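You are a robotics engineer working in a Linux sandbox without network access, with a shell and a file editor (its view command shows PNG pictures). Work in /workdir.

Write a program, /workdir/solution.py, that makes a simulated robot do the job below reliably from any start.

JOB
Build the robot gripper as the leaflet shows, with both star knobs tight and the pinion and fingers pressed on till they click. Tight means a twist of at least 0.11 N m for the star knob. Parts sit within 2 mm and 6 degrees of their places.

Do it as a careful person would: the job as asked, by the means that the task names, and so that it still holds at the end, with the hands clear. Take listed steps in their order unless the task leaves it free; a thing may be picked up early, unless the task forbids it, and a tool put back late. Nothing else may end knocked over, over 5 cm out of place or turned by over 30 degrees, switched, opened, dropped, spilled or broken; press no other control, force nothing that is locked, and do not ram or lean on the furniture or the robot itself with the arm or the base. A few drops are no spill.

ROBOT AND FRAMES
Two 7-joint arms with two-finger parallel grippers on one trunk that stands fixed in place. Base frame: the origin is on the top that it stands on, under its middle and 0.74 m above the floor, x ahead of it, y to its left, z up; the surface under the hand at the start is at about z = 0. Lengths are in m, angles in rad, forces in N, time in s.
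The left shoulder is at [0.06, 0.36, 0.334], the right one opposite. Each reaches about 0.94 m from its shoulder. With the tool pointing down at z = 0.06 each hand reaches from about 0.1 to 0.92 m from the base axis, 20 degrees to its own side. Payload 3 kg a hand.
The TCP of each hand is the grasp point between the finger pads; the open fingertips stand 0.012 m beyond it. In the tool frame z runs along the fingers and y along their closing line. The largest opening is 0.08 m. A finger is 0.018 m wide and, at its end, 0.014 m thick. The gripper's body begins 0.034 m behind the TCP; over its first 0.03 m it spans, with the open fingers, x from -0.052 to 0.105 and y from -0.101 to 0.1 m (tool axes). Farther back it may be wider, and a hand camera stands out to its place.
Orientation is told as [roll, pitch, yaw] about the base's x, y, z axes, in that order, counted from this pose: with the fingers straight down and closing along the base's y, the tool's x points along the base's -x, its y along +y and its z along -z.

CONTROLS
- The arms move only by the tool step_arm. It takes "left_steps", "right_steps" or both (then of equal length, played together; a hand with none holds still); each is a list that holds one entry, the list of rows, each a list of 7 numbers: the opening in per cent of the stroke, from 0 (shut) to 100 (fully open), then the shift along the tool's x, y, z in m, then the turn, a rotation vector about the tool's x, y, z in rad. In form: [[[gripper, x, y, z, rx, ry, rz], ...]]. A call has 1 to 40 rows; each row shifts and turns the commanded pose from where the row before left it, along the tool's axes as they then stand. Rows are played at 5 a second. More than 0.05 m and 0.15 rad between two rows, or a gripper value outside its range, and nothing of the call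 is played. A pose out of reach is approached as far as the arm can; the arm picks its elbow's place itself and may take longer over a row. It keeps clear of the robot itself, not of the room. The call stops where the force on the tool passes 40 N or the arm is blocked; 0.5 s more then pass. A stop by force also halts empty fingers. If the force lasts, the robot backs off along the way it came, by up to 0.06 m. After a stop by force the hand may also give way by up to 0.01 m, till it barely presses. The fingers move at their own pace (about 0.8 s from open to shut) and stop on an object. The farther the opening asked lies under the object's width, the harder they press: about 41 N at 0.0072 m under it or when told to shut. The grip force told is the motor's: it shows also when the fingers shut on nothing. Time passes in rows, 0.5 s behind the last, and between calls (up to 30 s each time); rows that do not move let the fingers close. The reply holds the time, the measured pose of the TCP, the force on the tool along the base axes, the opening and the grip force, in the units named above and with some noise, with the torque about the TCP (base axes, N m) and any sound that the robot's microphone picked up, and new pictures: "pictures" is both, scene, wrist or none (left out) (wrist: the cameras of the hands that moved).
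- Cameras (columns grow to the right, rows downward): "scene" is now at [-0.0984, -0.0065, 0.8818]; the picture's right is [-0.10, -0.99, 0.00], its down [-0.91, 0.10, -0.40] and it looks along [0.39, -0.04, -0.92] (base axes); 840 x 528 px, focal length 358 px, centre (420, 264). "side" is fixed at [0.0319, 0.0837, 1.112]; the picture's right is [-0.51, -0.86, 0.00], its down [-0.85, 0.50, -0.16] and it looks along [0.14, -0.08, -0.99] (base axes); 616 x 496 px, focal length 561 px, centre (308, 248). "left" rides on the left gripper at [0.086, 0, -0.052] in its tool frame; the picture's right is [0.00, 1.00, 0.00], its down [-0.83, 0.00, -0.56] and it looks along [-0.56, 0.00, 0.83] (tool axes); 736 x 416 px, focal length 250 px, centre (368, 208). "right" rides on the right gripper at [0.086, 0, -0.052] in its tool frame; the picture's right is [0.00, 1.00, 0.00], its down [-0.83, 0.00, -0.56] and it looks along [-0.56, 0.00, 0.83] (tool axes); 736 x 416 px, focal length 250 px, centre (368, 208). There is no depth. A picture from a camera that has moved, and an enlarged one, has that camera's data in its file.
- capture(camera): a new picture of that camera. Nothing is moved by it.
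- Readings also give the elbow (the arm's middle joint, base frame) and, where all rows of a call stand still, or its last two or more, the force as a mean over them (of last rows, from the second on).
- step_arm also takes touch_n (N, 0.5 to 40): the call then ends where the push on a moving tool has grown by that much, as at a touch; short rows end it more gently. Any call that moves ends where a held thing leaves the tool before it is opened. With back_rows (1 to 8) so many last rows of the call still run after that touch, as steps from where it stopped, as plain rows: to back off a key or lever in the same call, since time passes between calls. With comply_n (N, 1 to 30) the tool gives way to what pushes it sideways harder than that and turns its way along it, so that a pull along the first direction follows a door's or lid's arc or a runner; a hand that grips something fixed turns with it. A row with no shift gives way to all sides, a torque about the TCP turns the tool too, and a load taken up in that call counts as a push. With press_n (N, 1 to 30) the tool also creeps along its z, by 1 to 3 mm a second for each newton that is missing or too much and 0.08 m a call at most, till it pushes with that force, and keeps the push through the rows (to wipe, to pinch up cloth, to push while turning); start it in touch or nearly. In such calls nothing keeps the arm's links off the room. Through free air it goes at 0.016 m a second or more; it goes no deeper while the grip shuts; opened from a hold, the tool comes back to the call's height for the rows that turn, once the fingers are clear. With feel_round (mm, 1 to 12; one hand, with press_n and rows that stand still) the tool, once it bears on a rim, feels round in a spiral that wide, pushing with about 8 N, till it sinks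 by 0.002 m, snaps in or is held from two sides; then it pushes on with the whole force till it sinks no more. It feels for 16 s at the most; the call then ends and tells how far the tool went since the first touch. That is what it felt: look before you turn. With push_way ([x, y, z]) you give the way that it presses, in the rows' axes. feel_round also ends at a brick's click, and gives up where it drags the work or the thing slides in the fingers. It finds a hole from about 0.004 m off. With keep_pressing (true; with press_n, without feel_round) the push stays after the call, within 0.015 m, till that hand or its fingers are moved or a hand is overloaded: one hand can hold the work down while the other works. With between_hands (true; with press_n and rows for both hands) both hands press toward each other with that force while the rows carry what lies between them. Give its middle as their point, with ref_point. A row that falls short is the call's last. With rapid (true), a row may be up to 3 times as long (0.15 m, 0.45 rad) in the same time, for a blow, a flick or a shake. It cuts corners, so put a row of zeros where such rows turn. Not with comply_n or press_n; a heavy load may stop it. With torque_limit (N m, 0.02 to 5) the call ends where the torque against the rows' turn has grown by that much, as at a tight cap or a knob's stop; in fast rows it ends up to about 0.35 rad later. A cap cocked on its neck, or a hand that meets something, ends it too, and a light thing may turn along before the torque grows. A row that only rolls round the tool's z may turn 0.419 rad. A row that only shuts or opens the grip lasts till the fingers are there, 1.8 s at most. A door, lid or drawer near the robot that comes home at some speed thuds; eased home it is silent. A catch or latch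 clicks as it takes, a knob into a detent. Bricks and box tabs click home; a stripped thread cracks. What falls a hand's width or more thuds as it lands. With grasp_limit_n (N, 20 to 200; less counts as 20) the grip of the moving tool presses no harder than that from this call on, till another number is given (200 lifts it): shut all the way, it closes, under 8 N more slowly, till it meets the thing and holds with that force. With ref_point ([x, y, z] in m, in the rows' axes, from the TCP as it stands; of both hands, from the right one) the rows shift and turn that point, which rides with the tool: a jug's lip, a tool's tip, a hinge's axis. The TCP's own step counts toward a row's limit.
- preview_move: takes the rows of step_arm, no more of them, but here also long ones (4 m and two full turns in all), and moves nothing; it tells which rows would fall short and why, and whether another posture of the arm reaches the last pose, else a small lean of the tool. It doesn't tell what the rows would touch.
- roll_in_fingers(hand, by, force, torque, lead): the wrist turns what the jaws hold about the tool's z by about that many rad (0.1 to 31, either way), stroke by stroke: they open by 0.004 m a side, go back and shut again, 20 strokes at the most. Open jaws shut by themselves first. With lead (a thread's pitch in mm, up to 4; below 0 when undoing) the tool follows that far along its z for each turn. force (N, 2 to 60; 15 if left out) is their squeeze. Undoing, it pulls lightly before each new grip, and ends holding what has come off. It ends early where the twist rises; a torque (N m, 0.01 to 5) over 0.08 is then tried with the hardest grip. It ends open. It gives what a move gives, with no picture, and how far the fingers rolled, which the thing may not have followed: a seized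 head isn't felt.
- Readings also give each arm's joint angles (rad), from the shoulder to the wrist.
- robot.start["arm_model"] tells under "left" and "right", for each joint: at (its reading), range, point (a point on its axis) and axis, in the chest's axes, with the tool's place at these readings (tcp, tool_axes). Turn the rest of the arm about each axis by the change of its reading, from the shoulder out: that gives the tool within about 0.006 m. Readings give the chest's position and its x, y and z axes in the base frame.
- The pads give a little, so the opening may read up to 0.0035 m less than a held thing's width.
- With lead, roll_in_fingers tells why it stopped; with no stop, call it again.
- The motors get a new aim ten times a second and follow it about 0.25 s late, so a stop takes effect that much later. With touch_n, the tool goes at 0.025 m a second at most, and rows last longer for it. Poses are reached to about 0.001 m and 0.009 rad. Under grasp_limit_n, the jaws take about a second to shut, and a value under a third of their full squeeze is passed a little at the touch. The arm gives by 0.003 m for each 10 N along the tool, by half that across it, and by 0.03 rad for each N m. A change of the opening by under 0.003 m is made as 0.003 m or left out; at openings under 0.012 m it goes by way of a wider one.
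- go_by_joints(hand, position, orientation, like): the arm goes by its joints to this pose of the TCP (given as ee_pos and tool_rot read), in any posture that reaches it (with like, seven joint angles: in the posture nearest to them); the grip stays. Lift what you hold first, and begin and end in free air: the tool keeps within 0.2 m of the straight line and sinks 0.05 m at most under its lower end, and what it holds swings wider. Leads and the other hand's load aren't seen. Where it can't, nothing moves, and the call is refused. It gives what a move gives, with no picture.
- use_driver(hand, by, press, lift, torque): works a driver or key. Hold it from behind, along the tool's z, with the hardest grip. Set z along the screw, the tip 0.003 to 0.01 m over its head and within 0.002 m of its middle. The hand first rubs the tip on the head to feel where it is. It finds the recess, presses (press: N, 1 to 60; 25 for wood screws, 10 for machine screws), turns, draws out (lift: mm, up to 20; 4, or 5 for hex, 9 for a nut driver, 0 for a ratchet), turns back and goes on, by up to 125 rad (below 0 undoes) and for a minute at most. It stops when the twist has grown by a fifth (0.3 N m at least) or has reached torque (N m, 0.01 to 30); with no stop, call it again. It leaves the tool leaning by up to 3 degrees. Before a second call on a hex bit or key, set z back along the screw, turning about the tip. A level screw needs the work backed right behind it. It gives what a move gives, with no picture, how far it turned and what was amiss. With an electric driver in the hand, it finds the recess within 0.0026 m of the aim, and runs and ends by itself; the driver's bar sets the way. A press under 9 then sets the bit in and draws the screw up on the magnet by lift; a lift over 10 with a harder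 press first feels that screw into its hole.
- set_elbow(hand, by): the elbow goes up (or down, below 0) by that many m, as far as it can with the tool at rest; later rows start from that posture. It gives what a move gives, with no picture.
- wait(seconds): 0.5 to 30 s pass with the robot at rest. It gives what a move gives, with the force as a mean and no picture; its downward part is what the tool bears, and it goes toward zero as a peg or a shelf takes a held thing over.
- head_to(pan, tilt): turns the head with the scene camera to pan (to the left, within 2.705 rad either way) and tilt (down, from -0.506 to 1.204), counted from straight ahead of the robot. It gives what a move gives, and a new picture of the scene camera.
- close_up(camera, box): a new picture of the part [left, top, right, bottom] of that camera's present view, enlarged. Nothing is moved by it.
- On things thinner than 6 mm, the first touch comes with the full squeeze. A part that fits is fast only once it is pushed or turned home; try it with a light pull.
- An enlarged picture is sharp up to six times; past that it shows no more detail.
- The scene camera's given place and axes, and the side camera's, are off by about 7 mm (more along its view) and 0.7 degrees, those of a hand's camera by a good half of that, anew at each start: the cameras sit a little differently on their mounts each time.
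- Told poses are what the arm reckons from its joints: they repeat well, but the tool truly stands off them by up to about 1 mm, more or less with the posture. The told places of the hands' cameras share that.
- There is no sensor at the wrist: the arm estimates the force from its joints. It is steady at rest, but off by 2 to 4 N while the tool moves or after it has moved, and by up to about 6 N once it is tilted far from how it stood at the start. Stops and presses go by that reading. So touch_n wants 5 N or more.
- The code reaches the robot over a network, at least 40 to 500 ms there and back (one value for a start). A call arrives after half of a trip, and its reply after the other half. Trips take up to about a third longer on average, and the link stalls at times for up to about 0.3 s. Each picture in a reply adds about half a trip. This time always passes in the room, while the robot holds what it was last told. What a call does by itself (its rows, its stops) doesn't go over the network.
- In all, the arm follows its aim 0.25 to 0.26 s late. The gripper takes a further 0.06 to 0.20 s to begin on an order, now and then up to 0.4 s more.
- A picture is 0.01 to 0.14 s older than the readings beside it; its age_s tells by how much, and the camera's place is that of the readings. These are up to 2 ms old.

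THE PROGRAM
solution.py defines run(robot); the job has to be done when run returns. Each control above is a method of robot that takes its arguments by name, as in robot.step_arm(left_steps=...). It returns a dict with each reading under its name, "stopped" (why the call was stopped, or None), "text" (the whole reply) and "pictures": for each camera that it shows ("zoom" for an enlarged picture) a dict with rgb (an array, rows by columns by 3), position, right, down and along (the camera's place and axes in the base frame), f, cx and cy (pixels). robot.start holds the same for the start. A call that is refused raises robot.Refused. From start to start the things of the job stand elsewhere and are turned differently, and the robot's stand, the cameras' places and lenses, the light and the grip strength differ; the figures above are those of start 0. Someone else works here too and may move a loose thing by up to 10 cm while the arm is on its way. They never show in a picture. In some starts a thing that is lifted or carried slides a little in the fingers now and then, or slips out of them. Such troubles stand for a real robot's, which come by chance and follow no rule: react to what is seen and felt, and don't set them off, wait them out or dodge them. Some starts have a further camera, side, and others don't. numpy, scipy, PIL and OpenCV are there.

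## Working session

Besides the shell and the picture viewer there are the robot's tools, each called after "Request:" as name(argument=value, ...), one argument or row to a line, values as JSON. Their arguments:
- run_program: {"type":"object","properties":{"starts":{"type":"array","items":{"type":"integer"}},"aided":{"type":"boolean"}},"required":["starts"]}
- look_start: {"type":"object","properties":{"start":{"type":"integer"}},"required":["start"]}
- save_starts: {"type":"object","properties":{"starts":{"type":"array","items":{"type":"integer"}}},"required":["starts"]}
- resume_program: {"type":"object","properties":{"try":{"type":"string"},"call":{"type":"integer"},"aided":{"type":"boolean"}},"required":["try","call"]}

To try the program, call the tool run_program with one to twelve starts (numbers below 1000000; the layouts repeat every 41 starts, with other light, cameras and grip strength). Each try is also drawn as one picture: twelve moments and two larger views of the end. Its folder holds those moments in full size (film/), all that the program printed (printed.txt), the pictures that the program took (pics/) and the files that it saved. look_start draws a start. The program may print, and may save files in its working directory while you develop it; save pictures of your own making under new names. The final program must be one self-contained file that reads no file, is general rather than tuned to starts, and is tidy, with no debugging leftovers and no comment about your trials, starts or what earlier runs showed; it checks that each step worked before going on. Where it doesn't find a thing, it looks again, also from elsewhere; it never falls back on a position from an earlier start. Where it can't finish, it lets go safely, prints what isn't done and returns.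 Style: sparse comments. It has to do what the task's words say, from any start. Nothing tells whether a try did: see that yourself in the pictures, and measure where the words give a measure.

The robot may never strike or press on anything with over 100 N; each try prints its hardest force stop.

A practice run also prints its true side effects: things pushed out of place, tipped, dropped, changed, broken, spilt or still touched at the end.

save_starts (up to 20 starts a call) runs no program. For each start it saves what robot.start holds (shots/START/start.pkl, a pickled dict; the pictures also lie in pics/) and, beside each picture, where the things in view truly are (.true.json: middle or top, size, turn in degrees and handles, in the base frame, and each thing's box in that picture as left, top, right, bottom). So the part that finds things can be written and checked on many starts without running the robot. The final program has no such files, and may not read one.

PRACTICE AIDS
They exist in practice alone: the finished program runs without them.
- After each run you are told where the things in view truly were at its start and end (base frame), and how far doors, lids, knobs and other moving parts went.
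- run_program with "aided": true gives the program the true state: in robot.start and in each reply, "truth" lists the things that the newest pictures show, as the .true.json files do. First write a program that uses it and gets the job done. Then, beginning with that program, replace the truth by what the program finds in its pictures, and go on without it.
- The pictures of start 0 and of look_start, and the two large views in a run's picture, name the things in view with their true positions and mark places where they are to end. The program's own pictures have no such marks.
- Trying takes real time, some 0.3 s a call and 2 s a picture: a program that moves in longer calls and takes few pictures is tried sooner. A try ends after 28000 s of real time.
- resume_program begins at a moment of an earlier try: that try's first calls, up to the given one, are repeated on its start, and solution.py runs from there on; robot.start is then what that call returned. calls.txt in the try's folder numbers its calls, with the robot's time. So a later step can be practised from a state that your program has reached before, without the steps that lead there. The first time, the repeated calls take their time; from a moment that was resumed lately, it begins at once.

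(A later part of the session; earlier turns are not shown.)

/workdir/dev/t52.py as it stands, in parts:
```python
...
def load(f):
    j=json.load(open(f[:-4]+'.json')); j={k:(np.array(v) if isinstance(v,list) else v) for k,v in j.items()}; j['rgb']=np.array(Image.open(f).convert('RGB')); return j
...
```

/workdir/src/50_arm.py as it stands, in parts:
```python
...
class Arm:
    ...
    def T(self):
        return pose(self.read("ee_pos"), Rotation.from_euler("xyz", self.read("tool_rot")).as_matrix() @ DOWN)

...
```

```bash
cd /workdir && grep -n "##\|bulky" runs/041_start1007/log.txt | cut -c1-200; grep -n -i "stop\|REFUSED\|TROUBLE\|split\|by rows" runs/041_start1007/log.txt | grep -v "touch\|ended" | cut -c1-260 | head -40; python - <<'E'
import pickle,glob,numpy as np,math
for f in sorted(glob.glob('runs/041_start1007/c*.state')):
    s=pickle.load(open(f,'rb'))
    print(f[-22:],[(t['name'][:16],np.round(t['centre'],3).tolist(),t.get('yaw')) for t in s['truth'] if 'carton' in t['name']],[(k,np.round(T[:3,3],3).tolist(),round(math.degrees(math.atan2(T[1,0],T[0,0])))) for k,T in s['bulky'] if k=='carton'])
E
```

```text
1:[0 t0] ## finding the kit
9:[8 t10] bulky carton True 1.22 [ 0.474 -0.543] -9
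11:[8 t10] bulky leaflet True 0.94 [ 0.546 -0.07 ] -1
13:[8 t10] bulky leaflet False 0.82 [0.506 0.705] 0
100:[53 t126] ## fitting a servo
136:[85 t192] ## fitting a pinion
167:[108 t232] ## fitting a rack
194:[132 t276] ## fitting a rack
236:[167 t342] ## fitting a spacer
258:[186 t372] ## fitting a spacer
280:[205 t405] ## fitting a cover
421:[318 t610] ## fitting a knob
447:[340 t649] ## tightening a knob
540:[405 t979] ## fitting a knob
575:[434 t1031] ## tightening a knob
677:[508 t1381] ## fitting a finger
742:[561 t1499] ## fitting a finger
818:[623 t1648] ## fitting a tip
848:[646 t1689] ## fitting a tip
109:[60 t150] TROUBLE Lost("the servo isn't where it was") 
293:[217 t426] TROUBLE Lost("the body isn't where it was") 
348:[263 t520] TROUBLE Trouble("the cover doesn't go in") 
395:[295 t575] TROUBLE Trouble("the cover doesn't go in") 
530:[399 t960]       > roll_in_fingers {'hand': 'right', 'by': 1.5707963267948966, 'force': 15, 'torque': 0.14, 'lead': 0.8} fingers rolled: 0.035 | strokes: 2 | stopped: the twist at the wrist rose to the torque asked for
533:[401 t975]       > roll_in_fingers {'hand': 'right', 'by': 1.5707963267948966, 'force': 60, 'torque': 0.17, 'lead': 0.8} fingers rolled: 0.314 | strokes: 2 | stopped: the twist at the wrist rose to the torque asked for
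553:[417 t1005] REFUSED go_by_joints it found no way there; nothing moved
554:[417 t1005]    split [ 1.82  0.21 -0.9  -2.59 -2.78  3.59  0.42] [ 1.31  0.39 -0.3  -2.21 -1.5   2.99 -0.11]
667:[502 t1359]       > roll_in_fingers {'hand': 'left', 'by': 1.5707963267948966, 'force': 15, 'torque': 0.14, 'lead': 0.8} fingers rolled: 0.227 | strokes: 2 | stopped: the twist at the wrist rose to the torque asked for
670:[504 t1376]       > roll_in_fingers {'hand': 'left', 'by': 1.5707963267948966, 'force': 60, 'torque': 0.17, 'lead': 0.8} fingers rolled: 0.471 | strokes: 2 | stopped: the twist at the wrist rose to the torque asked for
rt1007/c0000_kit.state [] []
1007/c0053_servo.state [('carton of orange', [0.46, -0.526, 0.105], -85.0)] [('carton', [0.475, -0.531, 0.0], -9)]
07/c0060_trouble.state [('carton of orange', [0.46, -0.526, 0.105], -85.0)] [('carton', [0.475, -0.531, 0.0], -9)]
007/c0085_pinion.state [] [('carton', [0.475, -0.531, 0.0], -9)]
t1007/c0108_rack.state [] [('carton', [0.475, -0.531, 0.0], -9)]
t1007/c0132_rack.state [('carton of orange', [0.46, -0.526, 0.105], -85.0)] [('carton', [0.475, -0.531, 0.0], -9)]
007/c0167_spacer.state [] [('carton', [0.475, -0.531, 0.0], -9)]
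007/c0186_spacer.state [] [('carton', [0.475, -0.531, 0.0], -9)]
1007/c0205_cover.state [] [('carton', [0.475, -0.531, 0.0], -9)]
07/c0217_trouble.state [] [('carton', [0.475, -0.531, 0.0], -9)]
07/c0263_trouble.state [] [('carton', [0.475, -0.531, 0.0], -9)]
07/c0295_trouble.state [] [('carton', [0.475, -0.531, 0.0], -9)]
t1007/c0318_knob.state [] [('carton', [0.475, -0.531, 0.0], -9)]
t1007/c0340_knob.state [] [('carton', [0.475, -0.531, 0.0], -9)]
t1007/c0405_knob.state [] [('carton', [0.475, -0.531, 0.0], -9)]
t1007/c0434_knob.state [] [('carton', [0.475, -0.531, 0.0], -9)]
007/c0508_finger.state [] [('carton', [0.475, -0.531, 0.0], -9)]
007/c0561_finger.state [('carton of orange', [0.46, -0.526, 0.105], -85.0)] [('carton', [0.475, -0.531, 0.0], -9)]
rt1007/c0623_tip.state [] [('carton', [0.475, -0.531, 0.0], -9)]
rt1007/c0646_tip.state [('carton of orange', [0.47, -0.519, 0.105], -90.0)] [('carton', [0.475, -0.531, 0.0], -9)]
```

```bash
cd /workdir && sed -n 176,212p runs/041_start1006/log.txt | cut -c1-240; echo; sed -n 742,850p runs/041_start1007/log.txt | cut -c1-200 | grep -v "rows"
```

```text
[119 t331]    swing right [ 0.09 -0.04  0.14 -2.15 -0.07  1.84  1.25] miss 0.054 0.8 
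[120 t333]    swing right [ 0.85  0.37  0.31 -1.94 -0.15  2.29  1.7 ] miss 0.009 1.7 
[121 t335]    swing right [ 0.91  0.58  0.24 -1.95 -0.22  2.51  1.75] miss 0.022 0.2 
[122 t335] identify pinion right [np.float64(0.79), np.float64(0.79)] [ 1.4 -1.2 -0.2] up [-0. -0.  1.] z -0.2
[123 t341]    rows 13 miss [-0.2 -0.1  0.3  2.  -2.  -1.4] F [-1.4 -1.3 -0.4] w 0.0378
[124 t341]   low 0.74 [0.  0.1 0.  0.  0.  0.2] joint [-0.1  0.   0.1  0.   0.  -0.6]
[125 t343]    rows 2 miss [-0.1 -0.1  0.2  2.  -4.  -1.4] F [-1.3 -1.1 -0.3] w 0.0252
[126 t343]   shut pinion 0.0252 0.72 [ 0.1 -0.4  0.   0.   0.   0.5] hold [-0.5 -0.2  0.2  0.8  3.4 -1. ]
[127 t344]    rows 3 miss [ 0.1  0.1  0.1  0.  -2.   0.6] F [-0.6 -0.5 -2.3] w 0.0252
[128 t345]    swing right [ 0.88  0.61  0.15 -1.8  -0.13  2.4   1.7 ] miss 0.004 0.5 
[129 t345] identify body right [np.float64(0.71)] [-0.2 -0.1 -1.1] up [0. 0. 1.] z -0.4
[130 t348]    rows 11 miss [-0.1 -0.1  0.3  2.6  1.2 -0.9] F [-0.1 -1.8  0.2] w 0.0252
[131 t348]   held pinion 0.75 0.78 0.0 [-0.3  0.   0.2  0.2  3.2  0.4] w 0.0252
[132 t348]   low 0.62 [-0.1  0.1  0.   0.   0.  -0. ] joint [-0.1  0.1  0.   0.   0.   0.1]
[133 t350]    rows 3 miss [-0.2 -0.1  0.3  2.6  1.2  1.2] F [-0.2 -1.1  0.2] w 0.0252
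[134 t354]       > step_arm {'touch_n': 8} stopped in row 16 (right hand): the force on the tool changed by as much as was asked; the commanded pose now lies on the row's line, as far along as the tool got
[134 t354]    rows 16 miss [-0.6  0.2 -4.3  2.6  1.2  1.2] F [-0.5 -1.1  0.9] w 0.0252
[134 t354]   in pinion 0 0 [ 0.5  0.2  3.3 -2.8  0.6 -1.2] [-0.5 -1.1  0.9]
[135 t356]    rows 9 miss [-0.   0.2  0.2 -2.  -1.  -2. ] F [-3.7 -4.6 14.2] w 0.0252
[135 t356]   press pinion 14 53.8 [-3.7 -4.6 14.2] 0.0252
[136 t359]    rows 9 miss [-0.1  0.4 -4.8 -4.  -2.  -2. ] F [-6.3 -9.1 22.8] w 0.0252
[136 t359]   press pinion 22 53.7 [-6.3 -9.1 22.8] 0.0252
[137 t361]       > step_arm {'press_n': 30} heard: snap
[137 t361]    rows 9 miss [-0.6  0.5 -3.9 -6.  -3.   0. ] F [ -6.7 -12.2  30.2] w 0.0252
[137 t361]   press pinion 30 49.9 [ -6.7 -12.2  30.2] 0.0252
[138 t362]       > step_arm {} stops so far: 1, the hardest at 40 N | stopped in row 1 (right hand): the force on the tool passed its limit at 40 N (the readings are from after the stop); the commanded pose is now the measured one
[138 t362]    rows 1 miss [-0.2  0.2  0.1 -6.  -3.   0. ] F [-0.1 -1.   0. ] w 0.0252
[139 t363]       > step_arm {} stops so far: 1, the hardest at 40 N
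[139 t363]    rows 2 miss [ 0.  -0.1 -0.2 -2.   0.   0. ] F [-0.5 -1.2 -1.2] w 0.034
[140 t365]       > step_arm {} stops so far: 1, the hardest at 40 N
[140 t365]    rows 3 miss [-0.1 -0.2  0.4  2.  -0.  -0. ] F [-1.  -0.2 -2. ] w 0.0342
[141 t365] identify body right [np.float64(0.68)] [0.2 0.3 0. ] up [0. 0. 1.] z -0.4
[141 t365]   member pinion 0.71 [  -0.3    0.     1.8    0.     0.  1564.8]
[141 t365] ## fitting a rack
[142 t367]       > step_arm {} stops so far: 1, the hardest at 40 N
[142 t367]    rows 2 miss [-0.1 -0.1  0.4  2.  -0.  -0. ] F [-1.1  0.  -2. ] w 0.0192
[143 t373]       > go_by_joints {'hand': 'right'} stops so far: 1, the hardest at 40 N

[561 t1499] ## fitting a finger
[561 t1499]   shift finger 298 415 5 [np.float64(6.2), np.float64(6.2), np.float64(6.2), np.float64(6.2), np.float64(6.9)]
[562 t1512]    swing left [ 0.7  -0.45  0.   -2.35  0.    1.4  -0.8 ] miss 0.032 0.7 
[563 t1521]    swing right [-0.73 -0.19 -0.25 -2.98  1.24  2.21 -0.64] miss 0.034 0.4 
[564 t1524]    swing right [ 0.12 -0.07 -0.33 -2.98  2.24  2.91 -2.05] miss 0.046 1.0 
[565 t1526]    swing right [ 0.19 -0.1   0.05 -2.97  2.35  2.97 -1.85] miss 0.023 0.8 
[566 t1526] identify finger right [np.float64(0.33), np.float64(0.65)] [-16.5   5.4   0. ] up [-0.994  0.    -0.113] z 10.2
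[567 t1526]   refit carton 0.13 [-18.  12.  50.]
[567 t1526]   shift finger 298 233 5 [np.float64(18.5), np.float64(17.8), np.float64(19.3), np.float64(17.9), np.float64(17.4)]
[569 t1543]    swing right [ 0.49 -0.18  0.58 -2.98  2.3   3.17 -1.6 ] miss 0.027 0.7 
[570 t1546]    swing right [-0.1  -0.31  0.28 -2.66  1.15  2.29 -0.41] miss 0.055 0.6 
[571 t1548]    swing right [-0.7  -0.45  0.   -2.35  0.    1.4   0.8 ] miss 0.014 0.8 
[572 t1551]    swing left [ 0.08 -0.18  0.02 -2.33  0.    1.9  -1.23] miss 0.008 0.8 
[573 t1552]    swing left [-0.5   0.1   0.   -2.3   0.    2.4  -1.65] miss 0.037 0.3 
[574 t1555]    swing left [-0.68  1.05 -0.71 -1.43  0.12  2.39 -2.5 ] miss 0.042 0.4 
[575 t1555] identify finger left [np.float64(0.8), np.float64(0.79)] [ 0.2  0.3 -0.2] up [-0.994  0.    -0.113] z 10.0
[576 t1555]   refit carton 0.08 [-18.   8.  50.]
[578 t1560]   low 0.65 [-0.1 -0.2  0.   0.   0.   0.6] joint [ 0.2  0.1 -0.5  0.   0.   0.3]
[580 t1561]   shut finger 0.013 0.72 [ 0.   0.3 -0.1 14.3  0.   1.6] hold [ 0.4  0.5 -0.  10.3 -3.1  4. ]
[582 t1566]    swing left [-0.66  0.57 -0.38 -1.7   0.03  2.25 -0.81] miss 0.008 0.4 
[583 t1567]    swing left [-0.81  0.62 -0.27 -1.83  0.15  1.9  -0.9 ] miss 0.009 0.7 
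[585 t1573]       > step_arm {'touch_n': 6} stopped in row 10 (left hand): the force on the tool changed by as much as was asked; the commanded pose now lies on the row's line, as far along as the too
[585 t1573]   put finger [-0.6  0.4 -0.3  0.2  1.5  1.8] height -0.1 [-1.3 -0.1  1.1]
[587 t1576]   shift finger 298 552 4 [np.float64(2.6), np.float64(2.7), np.float64(2.7), np.float64(2.7), np.float64(2.6)]
[588 t1585]    swing left [-0.79  0.53 -0.3  -1.83  0.13  1.82 -0.9 ] miss 0.003 0.9 
[589 t1588]    swing left [-1.04  0.41 -0.04 -2.53 -0.11  3.41 -0.7 ] miss 0.054 0.6 
[590 t1588] identify finger left [np.float64(0.88), np.float64(0.88)] [ 0.6 -0.5 -0.2] up [-0.994  0.    -0.113] z 10.0
[592 t1592]   low 0.5 [-0.3  0.8  0.   0.   0.  -1.9] joint [ 0.   0.1 -0.2  0.   0.  -1. ]
[594 t1594]   shut finger 0.013 0.77 [ 0.   0.1 -0.3 -6.7  0.  -0.8] hold [-0.1 -0.2 -1.2 -5.6  5.  -2.8]
[596 t1598]    swing left [-1.    0.1   0.   -2.3   0.    2.4  -0.95] miss 0.038 0.5 
[597 t1600]    swing left [-0.65  0.71 -0.29 -1.78 -0.22  1.44 -1.15] miss 0.007 0.6 
[599 t1607]       > step_arm {'touch_n': 6} stopped in row 10 (left hand): the force on the tool changed by as much as was asked; the commanded pose now lies on the row's line, as far along as the too
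[599 t1607]   put finger [ 0.  -0.1  0.2  0.1  1.5  0.3] height -0.1 [-1.3 -0.5  2.4]
[602 t1610]    swing left [-0.66  0.6  -0.27 -1.8  -0.26  1.35 -1.15] miss 0.008 0.7 
[603 t1615]    swing left [-0.8   0.18 -0.27 -2.59  0.13  2.76  1.7 ] miss 0.011 0.6 
[604 t1615] identify finger left [np.float64(0.79), np.float64(0.79)] [-0.2 -0.3 -0.1] up [0. 0. 1.] z -0.1
[606 t1620]   low 0.84 [-0.  -0.2  0.   0.   0.   0.7] joint [ 0.  -0.1  0.1  0.   0.  -2.2]
[608 t1622]   shut finger 0.014 0.68 [-0.   0.1  0.   0.   0.   3.3] hold [-0.3 -0.1  0.1 -0.   3.7 -0.9]
[610 t1626]    swing left [-0.52 -0.31 -0.03 -2.81 -0.01  2.5   0.2 ] miss 0.016 0.5 
[611 t1627]    swing left [-0.5  -0.15 -0.04 -2.83 -0.01  2.68  0.2 ] miss 0.006 0.5 
[612 t1627] identify body left [np.float64(0.61)] [-0.3  0.3  0.2] up [0. 0. 1.] z -0.8
[612 t1627]   member rack 0.4 [-0.4  0.2  0.   0.   0.   0. ]
[614 t1632]   held finger 0.76 0.87 0.1 [ 0.1  0.1 -0.1 -1.1  0.4 -0.7] w 0.014
[615 t1632]   low 0.48 [0.4 0.1 0.  0.  0.  3.9] joint [ 0.1 -0.1 -0.2  0.   0.  -1.6]
[617 t1640]   in finger 0 0 [-0.   1.1  1.8  5.  -1.3 -1.3] [-0.9 -0.3  5.3]
[618 t1642]   press finger 14 82.9 [-2.8  2.2 16. ] 0.014
[619 t1645]       > step_arm {'press_n': 22} heard: snap
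[619 t1645]   press finger 22 81.9 [-5.6  3.6 23.3] 0.014
[623 t1648] identify body left [np.float64(0.66)] [ 0.6 -0.3  0.1] up [0. 0. 1.] z -0.9
[623 t1648]   member finger 0.78 [-0.4 -0.1  1.1  0.   0.  -2.8]
[623 t1648] ## fitting a tip
[625 t1654]    swing left [-0.66  0.34 -0.22 -2.16  0.17  2.46 -0.32] miss 0.006 0.4 
[626 t1656]    swing left [-0.84  0.85 -0.38 -1.49  0.38  2.26 -0.85] miss 0.008 0.5 
[627 t1656] identify tip left [np.float64(0.22), np.float64(0.75)] [-17.4   7.4  -0.2] up [0. 0. 1.] z -0.2
[628 t1656]   refit carton 0.1 [-6. 16. 50.]
[630 t1662]   low 0.51 [-0.3  0.1  0.   0.   0.   5.9] joint [-0.1 -0.2 -0.3  0.   0.   9.9]
[632 t1664]   shut tip 0.02 0.7 [  0.1  -0.2   0.    0.    0.  -11.5] hold [-0.1  0.   0.3  1.7  0.5 -0.9]
[634 t1668]    swing left [-0.52 -0.16 -0.15 -2.7  -0.04  2.54  0.1 ] miss 0.007 0.7 
[635 t1668] identify body left [np.float64(0.68)] [0.1 0.6 0.1] up [0. 0. 1.] z -0.8
[635 t1668]   member finger 0.61 [-1.1  0.2  0.   0.   0.   0. ]
[637 t1672]   held tip 0.72 0.8 0.1 [-0.4 -0.   0.3  0.   3.6  0. ] w 0.02
[638 t1672]   low 0.64 [ 0.2 -0.   0.   0.   0.  -0.2] joint [0.1 0.  0.3 0.  0.  0.1]
[640 t1678]       > step_arm {'touch_n': 12} stopped in row 7 (left hand): the force on the tool changed by as much as was asked; the commanded pose now lies on the row's line, as far along as the too
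[640 t1678]   in tip 0 0 [ 0.5  0.2 22.4 -2.3  0.5  0.8] [-0.3  1.4  2.2]
[641 t1682]   spiral tip [ 0.6  0.7  0.6 -0.3 -1.5  0.8] [0.8 0.1 7.4]
[642 t1685]   press tip 16 107.7 [-0.2  4.1 17.1] 0.02
[646 t1689] identify body left [np.float64(0.63)] [-0.4 -0.7 -0.1] up [0. 0. 1.] z -0.6
[646 t1689]   member tip 0.65 [   -1.3    -1.4     0.1    -0.     -0.  -3131.7]
[646 t1689] ## fitting a tip
[646 t1689]   shift tip 420 284 5 [np.float64(1.7), np.float64(1.7), np.float64(1.8), np.float64(1.8), np.float64(1.8)]
```

```bash
cd /workdir && cat src/25_find.py | sed -n '/^class Bulky/,$p' | head -120; grep -n "carton" src/*.py | cut -c1-220; cat dev/st.py | head -60
```

```text
class Bulky:
    """A leaflet on its stand, or the stack of cartons."""

    def __init__(self, kind, place):
        self.kind, self.T, self.source = kind, pose((*place[:2], 0), rz(place[2])), None
        self.marks = leaflet_marks if kind == "leaflet" else carton_marks

    def boxes(self):
        if self.kind == "carton":
            return [box(self.T, -112, 112, -112, 112, 0, 140)]
        return [box(self.T @ pose(R=turn((0, 0.35, 0))), 0, 60, -210, 210, 0, 282), box(self.T, 97, 193, -210, 210, 0, 265)]

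    def refit(self, view, masks):
        score, place = probe(view, masks, self.marks(3), (*self.T[:2, 3], heading(self.T)), (0.02, 0.02, 0.06),
                             (0.002, 0.004, 0.01))
        note("  refit", self.kind, round(score, 2), mm(place - (*self.T[:2, 3], heading(self.T))))  #DEV
        if score > 0.15:
            self.T, self.source = pose((*place[:2], 0), rz(place[2])), view


def bulky_things(view, masks):
    """(score, thing) for the leaflets and cartons in a wide picture."""
    found = []
    for kind, marks, step in (("leaflet", leaflet_marks, (0.01, 0.02, 0.05)), ("carton", carton_marks, (0.015, 0.015, 0.1))):
        for y in np.arange(-1.0, 1.1, 0.25):
            score, place = probe(view, masks, marks(9), (0.47, y, 0), (0.16, 0.13, 0.2), step)
            if score > 0.35:
                found.append((score, Bulky(kind, place)))
    return found
src/25_find.py:199:def carton_marks(d):
src/25_find.py:221:    """A leaflet on its stand, or the stack of cartons."""
src/25_find.py:225:        self.marks = leaflet_marks if kind == "leaflet" else carton_marks
src/25_find.py:228:        if self.kind == "carton":
src/25_find.py:241:    """(score, thing) for the leaflets and cartons in a wide picture."""
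src/25_find.py:243:    for kind, marks, step in (("leaflet", leaflet_marks, (0.01, 0.02, 0.05)), ("carton", carton_marks, (0.015, 0.015, 0.1))):
src/65_scout.py:211:        """Measures the leaflet or carton next to a hand anew and, if asked, maps what else lies there."""
src/70_handling.py:135:            reach = 0.11 if other.kind in ("body", "finger", "leaflet", "carton") else 0.06
from diag import *
src=open('/workdir/dev/hooks.py').read()
exec(src[src.index('def restore'):src.index('STATE = None')])
def job_from(f):
    state=pickle.load(open(f,'rb')); s=int(f.split('_start')[1].split('/')[0])%41
    Fake.held={}; job=Job(Fake(s)); restore(job,state)
    for a,q in zip(job.arms,state['q']): job.link.robot.q[a.hand]=q; job.link.robot.aim[a.hand]=chain(a.hand,q)[7]; job.link.robot.w[a.hand]=state['now'][a.hand+'_grip_width']
    job.link.now=job.link.robot.reply()
    return job
def plan_picture(job,out,s=None):
    k=900; im=np.full((int(0.9*k),int(1.6*k),3),255,np.uint8)
    px=lambda P: np.c_[(0.75-P[:,1])*k,(0.75-P[:,0])*k].astype(np.int32)
    def poly(boxes,col,name=None):
        for T,h in boxes:
            C=put(T,np.array(list(itertools.product(*[(-a,a) for a in h]))))
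            cv2.polylines(im,[cv2.convexHull(px(C))],True,col,1)
        if name: cv2.putText(im,name,tuple(px(C[:1])[0].tolist()),0,0.4,col,1)
    poly(MAST,(0,0,0))
    for h in HANDS:
        for b in BASE_BALLS[h]: cv2.circle(im,tuple(px(b[None,:3])[0].tolist()),int(b[3]*k),(150,150,150),1)
    for t in job.everything(): poly(t.boxes(),(0,0,255) if t.kind=='clutter' else (255,0,0) if t in job.bulky else (0,130,0),t.kind+(f"{t.size[2]*1000:.0f}" if t.kind=='clutter' else f"{t.merit:.1f}" if getattr(t,'merit',1)<1 else ''))
    cv2.imwrite(out,im)
def explain(job,kind):
    for t in job.loose(kind):
        for a in job.arms:
            print(kind,np.round(t.middle,3),a.hand,[why(job,a,t,lifted(G,max(MM-pad_height(G,g.width),0)),g.width) for g in FITS[kind].grips for k in range(0,SPINS.get(kind,1),max(SPINS.get(kind,1)//6,1)) for G in [t.T@at(yaw=2*PI*k/SPINS.get(kind,1))@g.T]])
            from collections import Counter
            print('   regrips',Counter(why(job,a,t,lifted(G,max(MM-pad_height(G,g.width),0)),g.width) for g in regrips(kind,t.T) for k in range(SPINS.get(kind,1) if kind=='cover' else 1) for G in [t.T@at(yaw=PI*k)@g.T]).most_common(8))
if __name__=='__main__':
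    job=job_from(sys.argv[1]); plan_picture(job,sys.argv[3] if len(sys.argv)>3 else '/workdir/v/p.png'); explain(job,sys.argv[2])
```

```bash
cd /workdir && python - <<'E'
L=[l.split() for l in open('runs/040_start1006/calls.txt')]
t0=0;out=[]
ab={'step_arm':'s','go_by_joints':'J','close_up':'z','capture':'CAP','head_to':'HEAD','roll_in_fingers':'R'}
for n,t,_,c,*r in L:
    t=float(t); out.append((f"\n[{n} t{t:.0f}] " if int(n)%20==1 else '')+f"{ab.get(c,c)}{t-t0:.1f}"+''.join(r)); t0=t
print(' '.join(out))
E
cat runs/040_start1006/pics/011_zoom.json | head -c 600; sed -n 150,220p src/25_find.py
```

```text
[1 t1] HEAD1.4 s1.5 s1.6 J2.3 J2.3 HEAD1.1 CAP0.1 CAP0.1 z3.4 z6.0 z1.5 z2.0 z5.3 z1.2 z3.6 z2.2 z0.8 J4.1 J1.7 z0.1 
[21 t44] J1.6 z0.0 J2.2 J2.0 z0.1 J2.5 z0.0 z4.1 s6.7 J3.3 z0.0 s3.8 z0.0 s1.9 z0.0 s1.3 J1.2 J1.8 J1.7 s3.1 
[41 t83] s3.0 s1.3 s1.2 J29.9 z0.0 CAP0.4 s3.6 z0.0 s1.8 z0.1 s1.3 J1.5 s3.2 s2.8 s1.1 s1.2 J3.6 J1.8 J1.9 J1.9 
[61 t144] J2.5 z0.1 J1.7 z0.1 J4.1 z0.0 J1.5 z0.1 z5.6 s2.0 J12.9 J3.3 J2.5 J2.6 z0.0 s5.3 z0.0 s1.3 z0.0 s1.3 
[81 t201] J13.1 J2.7 J2.8 J2.3 z0.0 s3.4 z0.1 z0.2 s1.3 s3.4 s1.2 s1.9 z0.0 s2.2 J2.1 J2.0 J1.6 J1.6 J1.8 z0.0 
[101 t237] s4.8 z0.1 s1.2 z0.1 s1.2 J1.2 z0.1 s2.9 z0.1 z0.2 s1.5 s3.0 s4.1 s2.4 s2.4 s0.7 s1.6 s1.1 z0.1 s1.9 
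[121 t263] J0.9 J4.0 z0.1 CAP1.1 s3.5 z0.0 s1.3 z0.0 s1.3 J2.2 z0.1 s3.2 z0.0 z0.2 s1.5 s4.3 s1.2 s1.2 z0.0 s2.0 
[141 t292] J1.8 z0.0 s4.3 z0.1 s1.5 z0.1 s1.2 J2.3 z0.0 s3.5 z0.1 z0.2 s1.7 s4.4 s1.2 s1.1 z0.1 s2.6 J2.1 z0.0 
[161 t323] s4.3 z0.0 s1.3 z0.0 s1.3 J1.5 z0.0 s3.8 z0.0 z0.2 s2.1 s4.8 s1.2 s1.1 z0.1 s2.2 J1.4 J2.1 J2.6 J2.2 
[181 t353] J1.8 J1.7 z0.1 s4.2 z0.1 s1.4 z0.1 s2.0 J2.1 z0.1 s3.5 z0.1 s1.3 CAP0.0 J3.3 s3.2 s2.5 s1.2 s1.1 J1.0 
[201 t382] z0.1 s3.9 z0.1 s1.2 z0.0 s1.2 J2.0 z0.1 s3.5 z0.1 z0.1 s2.0 s4.9 s1.2 s1.1 z0.1 s2.2 J2.8 J2.2 z0.1 
[221 t412] CAP0.7 s3.5 z0.1 s1.5 z0.0 s2.1 J2.3 J1.8 J1.2 z0.0 s3.5 z0.0 s1.4 s4.1 s1.2 s1.1 z0.1 s3.0 J2.5 z0.1 
[241 t446] s5.3 z0.1 s2.2 z0.0 s1.2 J2.0 z0.1 s3.6 z0.1 z0.2 s1.8 s2.3 s0.8 s2.2 s1.6 s1.2 z0.1 s2.9 s1.4 J3.0 
[261 t476] J3.0 J2.2 J1.8 J1.2 z0.1 J5.4 J1.4 s2.7 s1.7 z0.0 s3.8 z0.0 s2.4 R7.7 s3.4 R7.8 s3.3 R7.8 s3.4 R7.5 
[281 t543] s3.3 R7.5 s3.4 R7.8 s3.4 R7.8 s3.3 R7.5 s3.4 R7.8 s3.3 R7.8 s3.4 R7.7 s3.4 R7.5 s3.4 R7.7 s3.4 R8.1 
[301 t654] s3.3 R8.4 s3.4 R7.5 s3.3 R7.8 s3.4 R7.8 s3.3 R7.5 s3.3 R7.8 s3.4 R7.8 s3.3 R7.8 s3.4 R7.8 s3.4 R10.5 
[321 t768] s3.4 R12.0 s1.4 R14.5 s1.1 s1.2 s0.9 z0.1 J3.0 J4.3 J2.9 J2.8 J1.3 z0.1 s7.0 J2.6 J2.6 J2.0 J2.1 J2.0 
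[341 t833] J0.9 z0.0 CAP3.4 s3.5 z0.1 s1.2 z0.0 s1.4 J1.8 s3.2 s2.5 s1.2 s1.1 J1.5 J2.5 J1.3 z0.0 s6.1 z0.1 s1.2 
[361 t865] z0.0 s1.6 J2.9 z0.1 s4.5 z0.1 z0.1 s2.1 s2.5 s0.8 s2.1 s1.2 s1.1 z0.1 s2.9 J3.7 z0.0 J5.3 J2.4 J2.4 
[381 t902] J1.3 s2.6 s1.9 z0.0 s3.7 z0.1 s2.2 R7.8 s3.4 R7.7 s3.4 R7.5 s3.3 R7.8 s3.4 R7.5 s3.3 R7.6 s3.6 R8.1 
[401 t990] s3.3 R7.2 s3.4 R7.8 s3.3 R7.5 s3.4 R7.8 s3.4 R7.7 s3.4 R7.8 s3.3 R7.8 s3.4 R7.8 s3.3 R8.1 s3.4 R7.8 
[421 t1102] s3.4 R7.8 s3.3 R7.8 s3.4 R7.5 s3.3 R7.8 s3.4 R7.5 s3.4 R7.7 s3.4 R9.0 s3.4 R13.8 s2.0 R15.7 s1.2 s1.3 
[441 t1215] s1.1 z0.1 s11.0 J2.7 J1.7 J4.1 z0.1 s4.2 z0.0 s1.3 z0.0 s1.3 J1.7 J1.7 J1.7 J1.6 J1.7 s3.1 s2.9 s1.2 
[461 t1259] s1.2 s1.0 J1.1 J1.9 J2.5 J2.5 J2.2 z0.1 s4.6 z0.0 s1.5 z0.0 s1.2 J4.8 z0.1 s4.2 z0.1 z0.2 s2.4 s4.6 
[481 t1296] s2.5 s2.4 s0.8 s1.6 s1.1 z0.1 s12.5 J2.5 J2.3 J1.2 z0.1 s4.4 z0.0 s1.3 z0.1 s1.3 J6.4 J0.9 s3.3 s2.7 
[501 t1342] s1.1 s1.2 J1.1 J2.8 z0.1 s4.2 z0.1 s1.1 z0.1 s1.4 J3.4 J1.0 z0.1 s4.3 z0.1 z0.2 s2.5 s4.5 s2.4 s2.4 
[521 t1376] s0.7 s1.2 s1.1 z0.1 s2.6 J4.0 z0.1 CAP2.0 s3.5 z0.1 s1.4 z0.1 s1.2 J2.2 z0.0 s5.0 z0.0 z0.2 s2.5 s4.1 
[541 t1410] s2.4 s0.7 s1.2 s1.2 z0.0 s3.1 J2.4 z0.0 s4.4 z0.1 s1.2 z0.0 s1.3 J2.4 z0.0 s4.1 z0.1 z0.2 s2.7 s4.4 
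[561 t1442] s2.4 s0.7 s1.2 s1.1 z0.3 J3.5 s1.6 z0.0 J5.6 z0.0 J3.7 J1.9
{"position": [-0.101, -0.0001, 0.8796], "right": [-0.0023, -1.0, 0.0], "down": [-0.9315, 0.0021, -0.3637], "along": [0.3637, -0.0008, -0.9315], "f": 1256.0, "cx": -196.0, "cy": 485.8, "age_s": 0.021}        for merit, T in sorted(fits, key=lambda f: -f[0])[:1]:
            found.append((merit - 0.15 * (shiny and T[2, 2] < 0.9), T))
    found.sort(key=lambda f: -f[0])
    middles = [put(T, shape.middle) for _, T in found]
    return [f for k, f in enumerate(found) if all(dist(middles[k], P) > 0.008 for P in middles[:k])]


def paint(masks, kind):
    """Where a picture has a part's own colour."""
    dark = {"servo": masks["dark"] & ~masks["brown"] | masks["purple"], "knob": masks["grey"] & masks["dim"]}
    return dark.get(kind, masks[PAINT[kind]])


def strays(view, masks, kind, known):
    """The pixels of each patch of a part's colour that these (shape, pose) don't account for."""
    mask, px = paint(masks, kind).astype(np.uint8), float(view.scale(view.ground(view.size / 2, 0.05)))
    mask = cv2.morphologyEx(mask, cv2.MORPH_CLOSE, disc(MM * px))
    for shape, T in known:
        mask[cv2.dilate(silhouette(view, shape, T, mask.shape), disc(MM * px)) > 0] = 0
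    count, labels = cv2.connectedComponents(cv2.morphologyEx(mask, cv2.MORPH_OPEN, disc(2 * MM * px)))
    patches = [np.argwhere(labels == n)[::5, ::-1] for n in range(1, count)]
    return [uv for uv in patches if 80 * MM ** 2 < 5 * len(uv) / px ** 2 < 5 * SHAPES[kind].radius ** 2
            and (kind != "servo" or sample(masks["purple"], uv).mean() > 0.03)]


def far_edge(view, masks):
    """How far ahead the table ends and the wall begins."""
    xs, found = np.arange(0.4, 1.0, 0.004), []
    for y in np.arange(-0.5, 0.61, 0.025):
        uv = view.project(np.c_[xs, y + 0 * xs, 0 * xs])
        wood, grey = sample(masks["wood"], uv), sample(masks["grey"], uv)
        found += [xs[k] for k in range(3, len(xs) - 8) if wood[k - 3:k].all() and grey[k + 1:k + 8].all()][-1:]
    found = np.array(found)
    agreed = [x for x in found if (np.abs(found - x) < 0.015).sum() > 5]
    return np.median(found[np.abs(found - max(agreed)) < 0.03]) if agreed else 0.6


def pairs(a, b, across, n):
    """Points on both sides of the line from a to b."""
    return np.stack([np.linspace(a, b, n) + s * np.array(across) for s in (-1, 1)], 1)


def leaflet_marks(d):
    lines = [pairs((0, -200, 0), (0, 200, 0), (-d, 0, 0), 40)]
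    lines += [pairs((4, s * 210, 11), (30, s * 210, 82), (0, s * d, 0), 5) for s in (1, -1)]
    face = pairs((8, -200, 22), (8, 200, 22), (0, 0, 0), 20)
    return [(np.vstack(lines), "grey", "wood", 1.0), (face, "wood", "wood", -1.0)]


def carton_marks(d):
    ring = np.stack([lathe(27, 0, [(54.5 + s * d, 140)], 24)[0] for s in (-1, 1)], 1)
    foot = [pairs((-95, s * 105, 0), (95, s * 105, 0), (0, s * d, 0), 10) for s in (1, -1)]
    foot += [pairs((-105, -95, 0), (-105, 95, 0), (-d, 0, 0), 10)]
    return [(ring, "orange", "brown", 1.0), (np.vstack(foot), "card", "wood", 0.5)]


def probe(view, masks, marks, middle, reach, step):
    """The score and (x, y, heading) of the best place within reach for a thing whose colour changes at the marks."""
    xs, ys, yaws = (c + np.linspace(-r, r, 2 * math.ceil(r / s) + 1) for c, r, s in zip(middle, reach, step))
    places = np.array(list(itertools.product(xs, ys, [0])))
    scores = np.zeros((len(yaws), len(places)))
    for score, yaw in zip(scores, yaws):
        for points, inner, outer, weight in marks:
            uv = view.project(places[:, None, None] + points * MM @ rz(yaw).T)
            hit = sample(masks[inner], uv[:, :, 0]) & sample(masks[outer], uv[:, :, 1]) & view.shows(uv).all(2)
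            score += weight * hit.mean(1)
    k, n = np.nonzero(scores > scores.max() - 0.012)
    return scores.max(), np.median(np.c_[places[n, :2], yaws[k]], 0)


class Bulky:
```

```bash
cd /workdir && grep -h "passed its limit\|blocked" runs/03[0-9]_*/log.txt runs/041*/log.txt | cut -c1-200 | head -40; python - <<'E'
import pickle,glob,numpy as np,math,json
seen=set()
for d in sorted(glob.glob('runs/03[3-9]_start*')+glob.glob('runs/041*')):
    fs=sorted(glob.glob(d+'/c*_servo.state'))
    if not fs: continue
    s=pickle.load(open(fs[0],'rb')); k=int(d.split('start')[1])
    tr=[]
    for f in glob.glob(f'shots/{k%41}/pics/*.true.json')+glob.glob(f'shots/{k%41}/*.true.json'):
        j=json.load(open(f)); j=j if isinstance(j,list) else j.get('things',j)
        tr+=[t for t in j if 'carton' in t['name']]
    tr={t['name']:t for t in tr}
    est=[(T[:2,3],math.degrees(math.atan2(T[1,0],T[0,0]))) for kk,T in s['bulky'] if kk=='carton']
    for n,t in tr.items():
        if est:
            p,y=min(est,key=lambda e:np.linalg.norm(e[0]-t['centre'][:2]))
            print(d[5:],k%41,n[10:16],np.round(t['centre'],3),t['yaw'],t.get('size'),'err',np.round((p-t['centre'][:2])*1000),round((y-t['yaw']+45)%90-45))
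E
```

```text
[78 t130]       > step_arm {} stops so far: 1, the hardest at 46 N | stopped in row 1 (right hand): the force on the tool passed its limit at 46 N (the readings are from after the stop); the commanded
[90 t149]       > step_arm {'press_n': 30} heard: snap | stops so far: 2, the hardest at 51 N | stopped in row 5 (right hand): the force on the tool passed its limit at 51 N (the readings are from aft
[173 t306]       > step_arm {} stops so far: 1, the hardest at 40 N | stopped in row 1 (right hand): the force on the tool passed its limit at 40 N (the readings are from after the stop); the commande
[326 t819]       > roll_in_fingers {'hand': 'left', 'by': 1.5707963267948966, 'force': 15, 'torque': 0.14, 'lead': 0.8} stops so far: 1, the hardest at 40 N | stopped: the force on the tool passed its
[651 t1574]       > step_arm {} stops so far: 1, the hardest at 40 N | stopped in row 2 (right hand): the force on the tool passed its limit at 40 N (the readings are from after the stop); the command
[88 t166]       > step_arm {} stops so far: 1, the hardest at 41 N | stopped in row 1 (left hand): the force on the tool passed its limit at 41 N (the readings are from after the stop); the commanded 
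[109 t199]       > step_arm {'press_n': 22} stops so far: 2, the hardest at 41 N | stopped in row 8 (left hand): the force on the tool passed its limit at 40 N (the readings are from after the stop); 
[110 t200]       > step_arm {'press_n': 30} stops so far: 3, the hardest at 41 N | stopped in row 3 (left hand): the force on the tool passed its limit at 40 N (the readings are from after the stop); 
[661 t1681]       > step_arm {} stops so far: 4, the hardest at 41 N | stopped in row 1 (right hand): the force on the tool passed its limit at 40 N (the readings are from after the stop); the command
[135 t255]       > step_arm {} stops so far: 1, the hardest at 66 N | stopped in row 1 (left hand): the force on the tool passed its limit at 66 N (the readings are from after the stop); the commanded
[120 t212]       > step_arm {} stops so far: 1, the hardest at 40 N | stopped in row 1 (right hand): the force on the tool passed its limit at 40 N (the readings are from after the stop); the commande
[215 t357]       > step_arm {} stops so far: 1, the hardest at 40 N | stopped in row 1 (left hand): the force on the tool passed its limit at 40 N (the readings are from after the stop); the commanded
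[569 t1679]       > step_arm {'touch_n': 8} stops so far: 1, the hardest at 40 N | stopped in row 18 (right hand): the force on the tool passed its limit at 40 N (the readings are from after the stop)
[673 t1663]       > step_arm {} stops so far: 1, the hardest at 40 N | stopped in row 3 (right hand): the force on the tool passed its limit at 40 N (the readings are from after the stop); the command
[739 t1764]       > step_arm {} stops so far: 2, the hardest at 40 N | stopped in row 3 (right hand): the force on the tool passed its limit at 40 N (the readings are from after the stop); the command
[919 t2046]       > step_arm {} stops so far: 3, the hardest at 40 N | stopped in row 1 (right hand): the force on the tool passed its limit at 40 N (the readings are from after the stop); the command
[174 t368]       > step_arm {'press_n': 30} stops so far: 1, the hardest at 53 N | stopped in row 4 (right hand): the force on the tool passed its limit at 53 N (the readings are from after the stop);
[188 t389]       > step_arm {} stops so far: 2, the hardest at 53 N | stopped in row 1 (right hand): the force on the tool passed its limit at 40 N (the readings are from after the stop); the commande
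[109 t284]       > step_arm {} stops so far: 1, the hardest at 40 N | stopped in row 1 (right hand): the force on the tool passed its limit at 40 N (the readings are from after the stop); the commande
[43 t142]       > go_by_joints {'hand': 'right'} the right wrist leant on something, up to 232 N | hardest press of base, trunk or arm so far: 31 N | stops so far: 1 | stopped (right hand): the arm wa
[43 t142]    swing right [ 0.15  0.13  0.07 -1.79 -0.06  1.66  1.1 ] miss 0.278 168.8 stopped (right hand): the arm was blocked (hand on something outside); the commanded pose is now the measured one
[44 t146]       > go_by_joints {'hand': 'right'} the right wrist leant on something, up to 39 N | hardest press of base, trunk or arm so far: 34 N | stops so far: 2 | stopped (right hand): the arm was
[44 t146]    swing right [ 0.42  0.3   0.11 -1.62 -0.07  1.75  1.21] miss 0.524 320.9 stopped (right hand): the arm was blocked (hand on something outside); the commanded pose is now the measured one
[45 t150]       > go_by_joints {'hand': 'right'} the right wrist leant on something, up to 37 N | hardest press of base, trunk or arm so far: 36 N | stops so far: 3 | stopped (right hand): the arm was
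[45 t150]    swing right [ 0.43  0.32  0.12 -1.6  -0.07  1.76  1.22] miss 0.535 337.6 stopped (right hand): the arm was blocked (hand on something outside); the commanded pose is now the measured one
[46 t153]       > go_by_joints {'hand': 'right'} the right wrist leant on something, up to 29 N | hardest press of base, trunk or arm so far: 36 N | stops so far: 4 | stopped (right hand): the arm was
[46 t153]    swing right [ 0.43  0.32  0.13 -1.6  -0.07  1.76  1.22] miss 0.536 338.1 stopped (right hand): the arm was blocked (hand on something outside); the commanded pose is now the measured one
[47 t156]       > go_by_joints {'hand': 'right'} the right wrist leant on something, up to 39 N | hardest press of base, trunk or arm so far: 38 N | stops so far: 5 | stopped (right hand): the arm was
[47 t156]    swing right [ 0.43  0.32  0.13 -1.6  -0.07  1.76  1.22] miss 0.536 338.2 stopped (right hand): the arm was blocked (hand on something outside); the commanded pose is now the measured one
[48 t160]       > go_by_joints {'hand': 'right'} the right wrist leant on something, up to 35 N | hardest press of base, trunk or arm so far: 38 N | stops so far: 6 | stopped (right hand): the arm was
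[48 t160]    swing right [ 0.43  0.32  0.13 -1.6  -0.07  1.76  1.22] miss 0.536 338.3 stopped (right hand): the arm was blocked (hand on something outside); the commanded pose is now the measured one
[49 t163]       > go_by_joints {'hand': 'right'} the right wrist leant on something, up to 37 N | hardest press of base, trunk or arm so far: 38 N | stops so far: 7 | stopped (right hand): the arm was
[49 t163]    swing right [ 0.43  0.32  0.13 -1.6  -0.07  1.76  1.22] miss 0.536 338.0 stopped (right hand): the arm was blocked (hand on something outside); the commanded pose is now the measured one
[50 t166]       > go_by_joints {'hand': 'right'} the right wrist leant on something, up to 29 N | hardest press of base, trunk or arm so far: 38 N | stops so far: 8 | stopped (right hand): the arm was
[50 t166]    swing right [ 0.43  0.32  0.13 -1.6  -0.07  1.76  1.22] miss 0.536 338.2 stopped (right hand): the arm was blocked (hand on something outside); the commanded pose is now the measured one
[51 t169]       > go_by_joints {'hand': 'right'} the right wrist leant on something, up to 30 N | hardest press of base, trunk or arm so far: 38 N | stops so far: 9 | stopped (right hand): the arm was
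[51 t169]    swing right [ 0.43  0.32  0.13 -1.6  -0.07  1.76  1.22] miss 0.536 338.1 stopped (right hand): the arm was blocked (hand on something outside); the commanded pose is now the measured one
[52 t173]       > go_by_joints {'hand': 'right'} the right wrist leant on something, up to 38 N | hardest press of base, trunk or arm so far: 38 N | stops so far: 10 | stopped (right hand): the arm wa
[52 t173]    swing right [ 0.43  0.32  0.13 -1.6  -0.07  1.76  1.22] miss 0.536 337.9 stopped (right hand): the arm was blocked (hand on something outside); the commanded pose is now the measured one
[53 t176]       > go_by_joints {'hand': 'right'} the right wrist leant on something, up to 30 N | hardest press of base, trunk or arm so far: 38 N | stops so far: 11 | stopped (right hand): the arm wa
034_start105 23 orange [ 0.46  -0.526  0.105] -85.0 [0.21, 0.21, 0.07] err [9. 8.] -6
034_start76 35 orange [ 0.46  -0.426  0.105] -85.0 [0.21, 0.21, 0.07] err [-7.  6.] -6
034_start78 37 orange [ 0.41  -0.426  0.105] -85.0 [0.21, 0.21, 0.07] err [-2. -0.] -8
034_start80 39 orange [ 0.46  -0.576  0.105] -85.0 [0.21, 0.21, 0.07] err [-9. 18.] -14
034_start80 39 grey f [ 0.46  -0.57   0.035] -92.0 [0.21, 0.21, 0.07] err [-9. 12.] -7
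035_start79 38 orange [ 0.46  -0.626  0.105] -85.0 [0.21, 0.21, 0.07] err [-19.   8.] -5
036_start201 37 orange [ 0.41  -0.426  0.105] -85.0 [0.21, 0.21, 0.07] err [-2. 13.] -10
036_start202 38 orange [ 0.46  -0.626  0.105] -85.0 [0.21, 0.21, 0.07] err [-1. -3.] -7
036_start203 39 orange [ 0.46  -0.576  0.105] -85.0 [0.21, 0.21, 0.07] err [-9. 10.] -3
036_start203 39 grey f [ 0.46  -0.57   0.035] -92.0 [0.21, 0.21, 0.07] err [-9.  4.] 4
036_start204 40 orange [ 0.46  -0.576  0.105] -85.0 [0.21, 0.21, 0.07] err [-8.  9.] -6
036_start210 5 orange [ 0.46  -0.326  0.105] -85.0 [0.21, 0.21, 0.07] err [ 5. -0.] -5
036_start222 17 orange [ 0.46  -0.626  0.105] -85.0 [0.21, 0.21, 0.07] err [-15.  10.] -3
036_start231 26 orange [ 0.46  -0.626  0.105] -85.0 [0.21, 0.21, 0.07] err [-4. -7.] -8
036_start231 26 grey f [ 0.46  -0.62   0.035] -92.0 [0.21, 0.21, 0.07] err [ -4. -13.] -1
036_start236 31 orange [ 0.46  -0.526  0.105] -85.0 [0.21, 0.21, 0.07] err [-12.  10.] -8
037_start231 26 orange [ 0.46  -0.626  0.105] -85.0 [0.21, 0.21, 0.07] err [4. 6.] -8
037_start231 26 grey f [ 0.46  -0.62   0.035] -92.0 [0.21, 0.21, 0.07] err [4. 0.] -1
037_start246 0 orange [ 0.46  -0.576  0.105] -85.0 [0.21, 0.21, 0.07] err [-12.  11.] -8
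037_start247 1 orange [ 0.46  -0.626  0.105] -85.0 [0.21, 0.21, 0.07] err [ 5. -4.] -8
037_start256 10 orange [ 0.46  -0.526  0.105] -85.0 [0.21, 0.21, 0.07] err [14. -9.] -8
037_start260 14 orange [ 0.41  -0.576  0.105] -85.0 [0.21, 0.21, 0.07] err [ 1. -7.] -5
041_start1006 22 orange [ 0.41  -0.576  0.105] -85.0 [0.21, 0.21, 0.07] err [ 4. -0.] -5
041_start1007 23 orange [ 0.46  -0.526  0.105] -85.0 [0.21, 0.21, 0.07] err [15. -5.] -14
```

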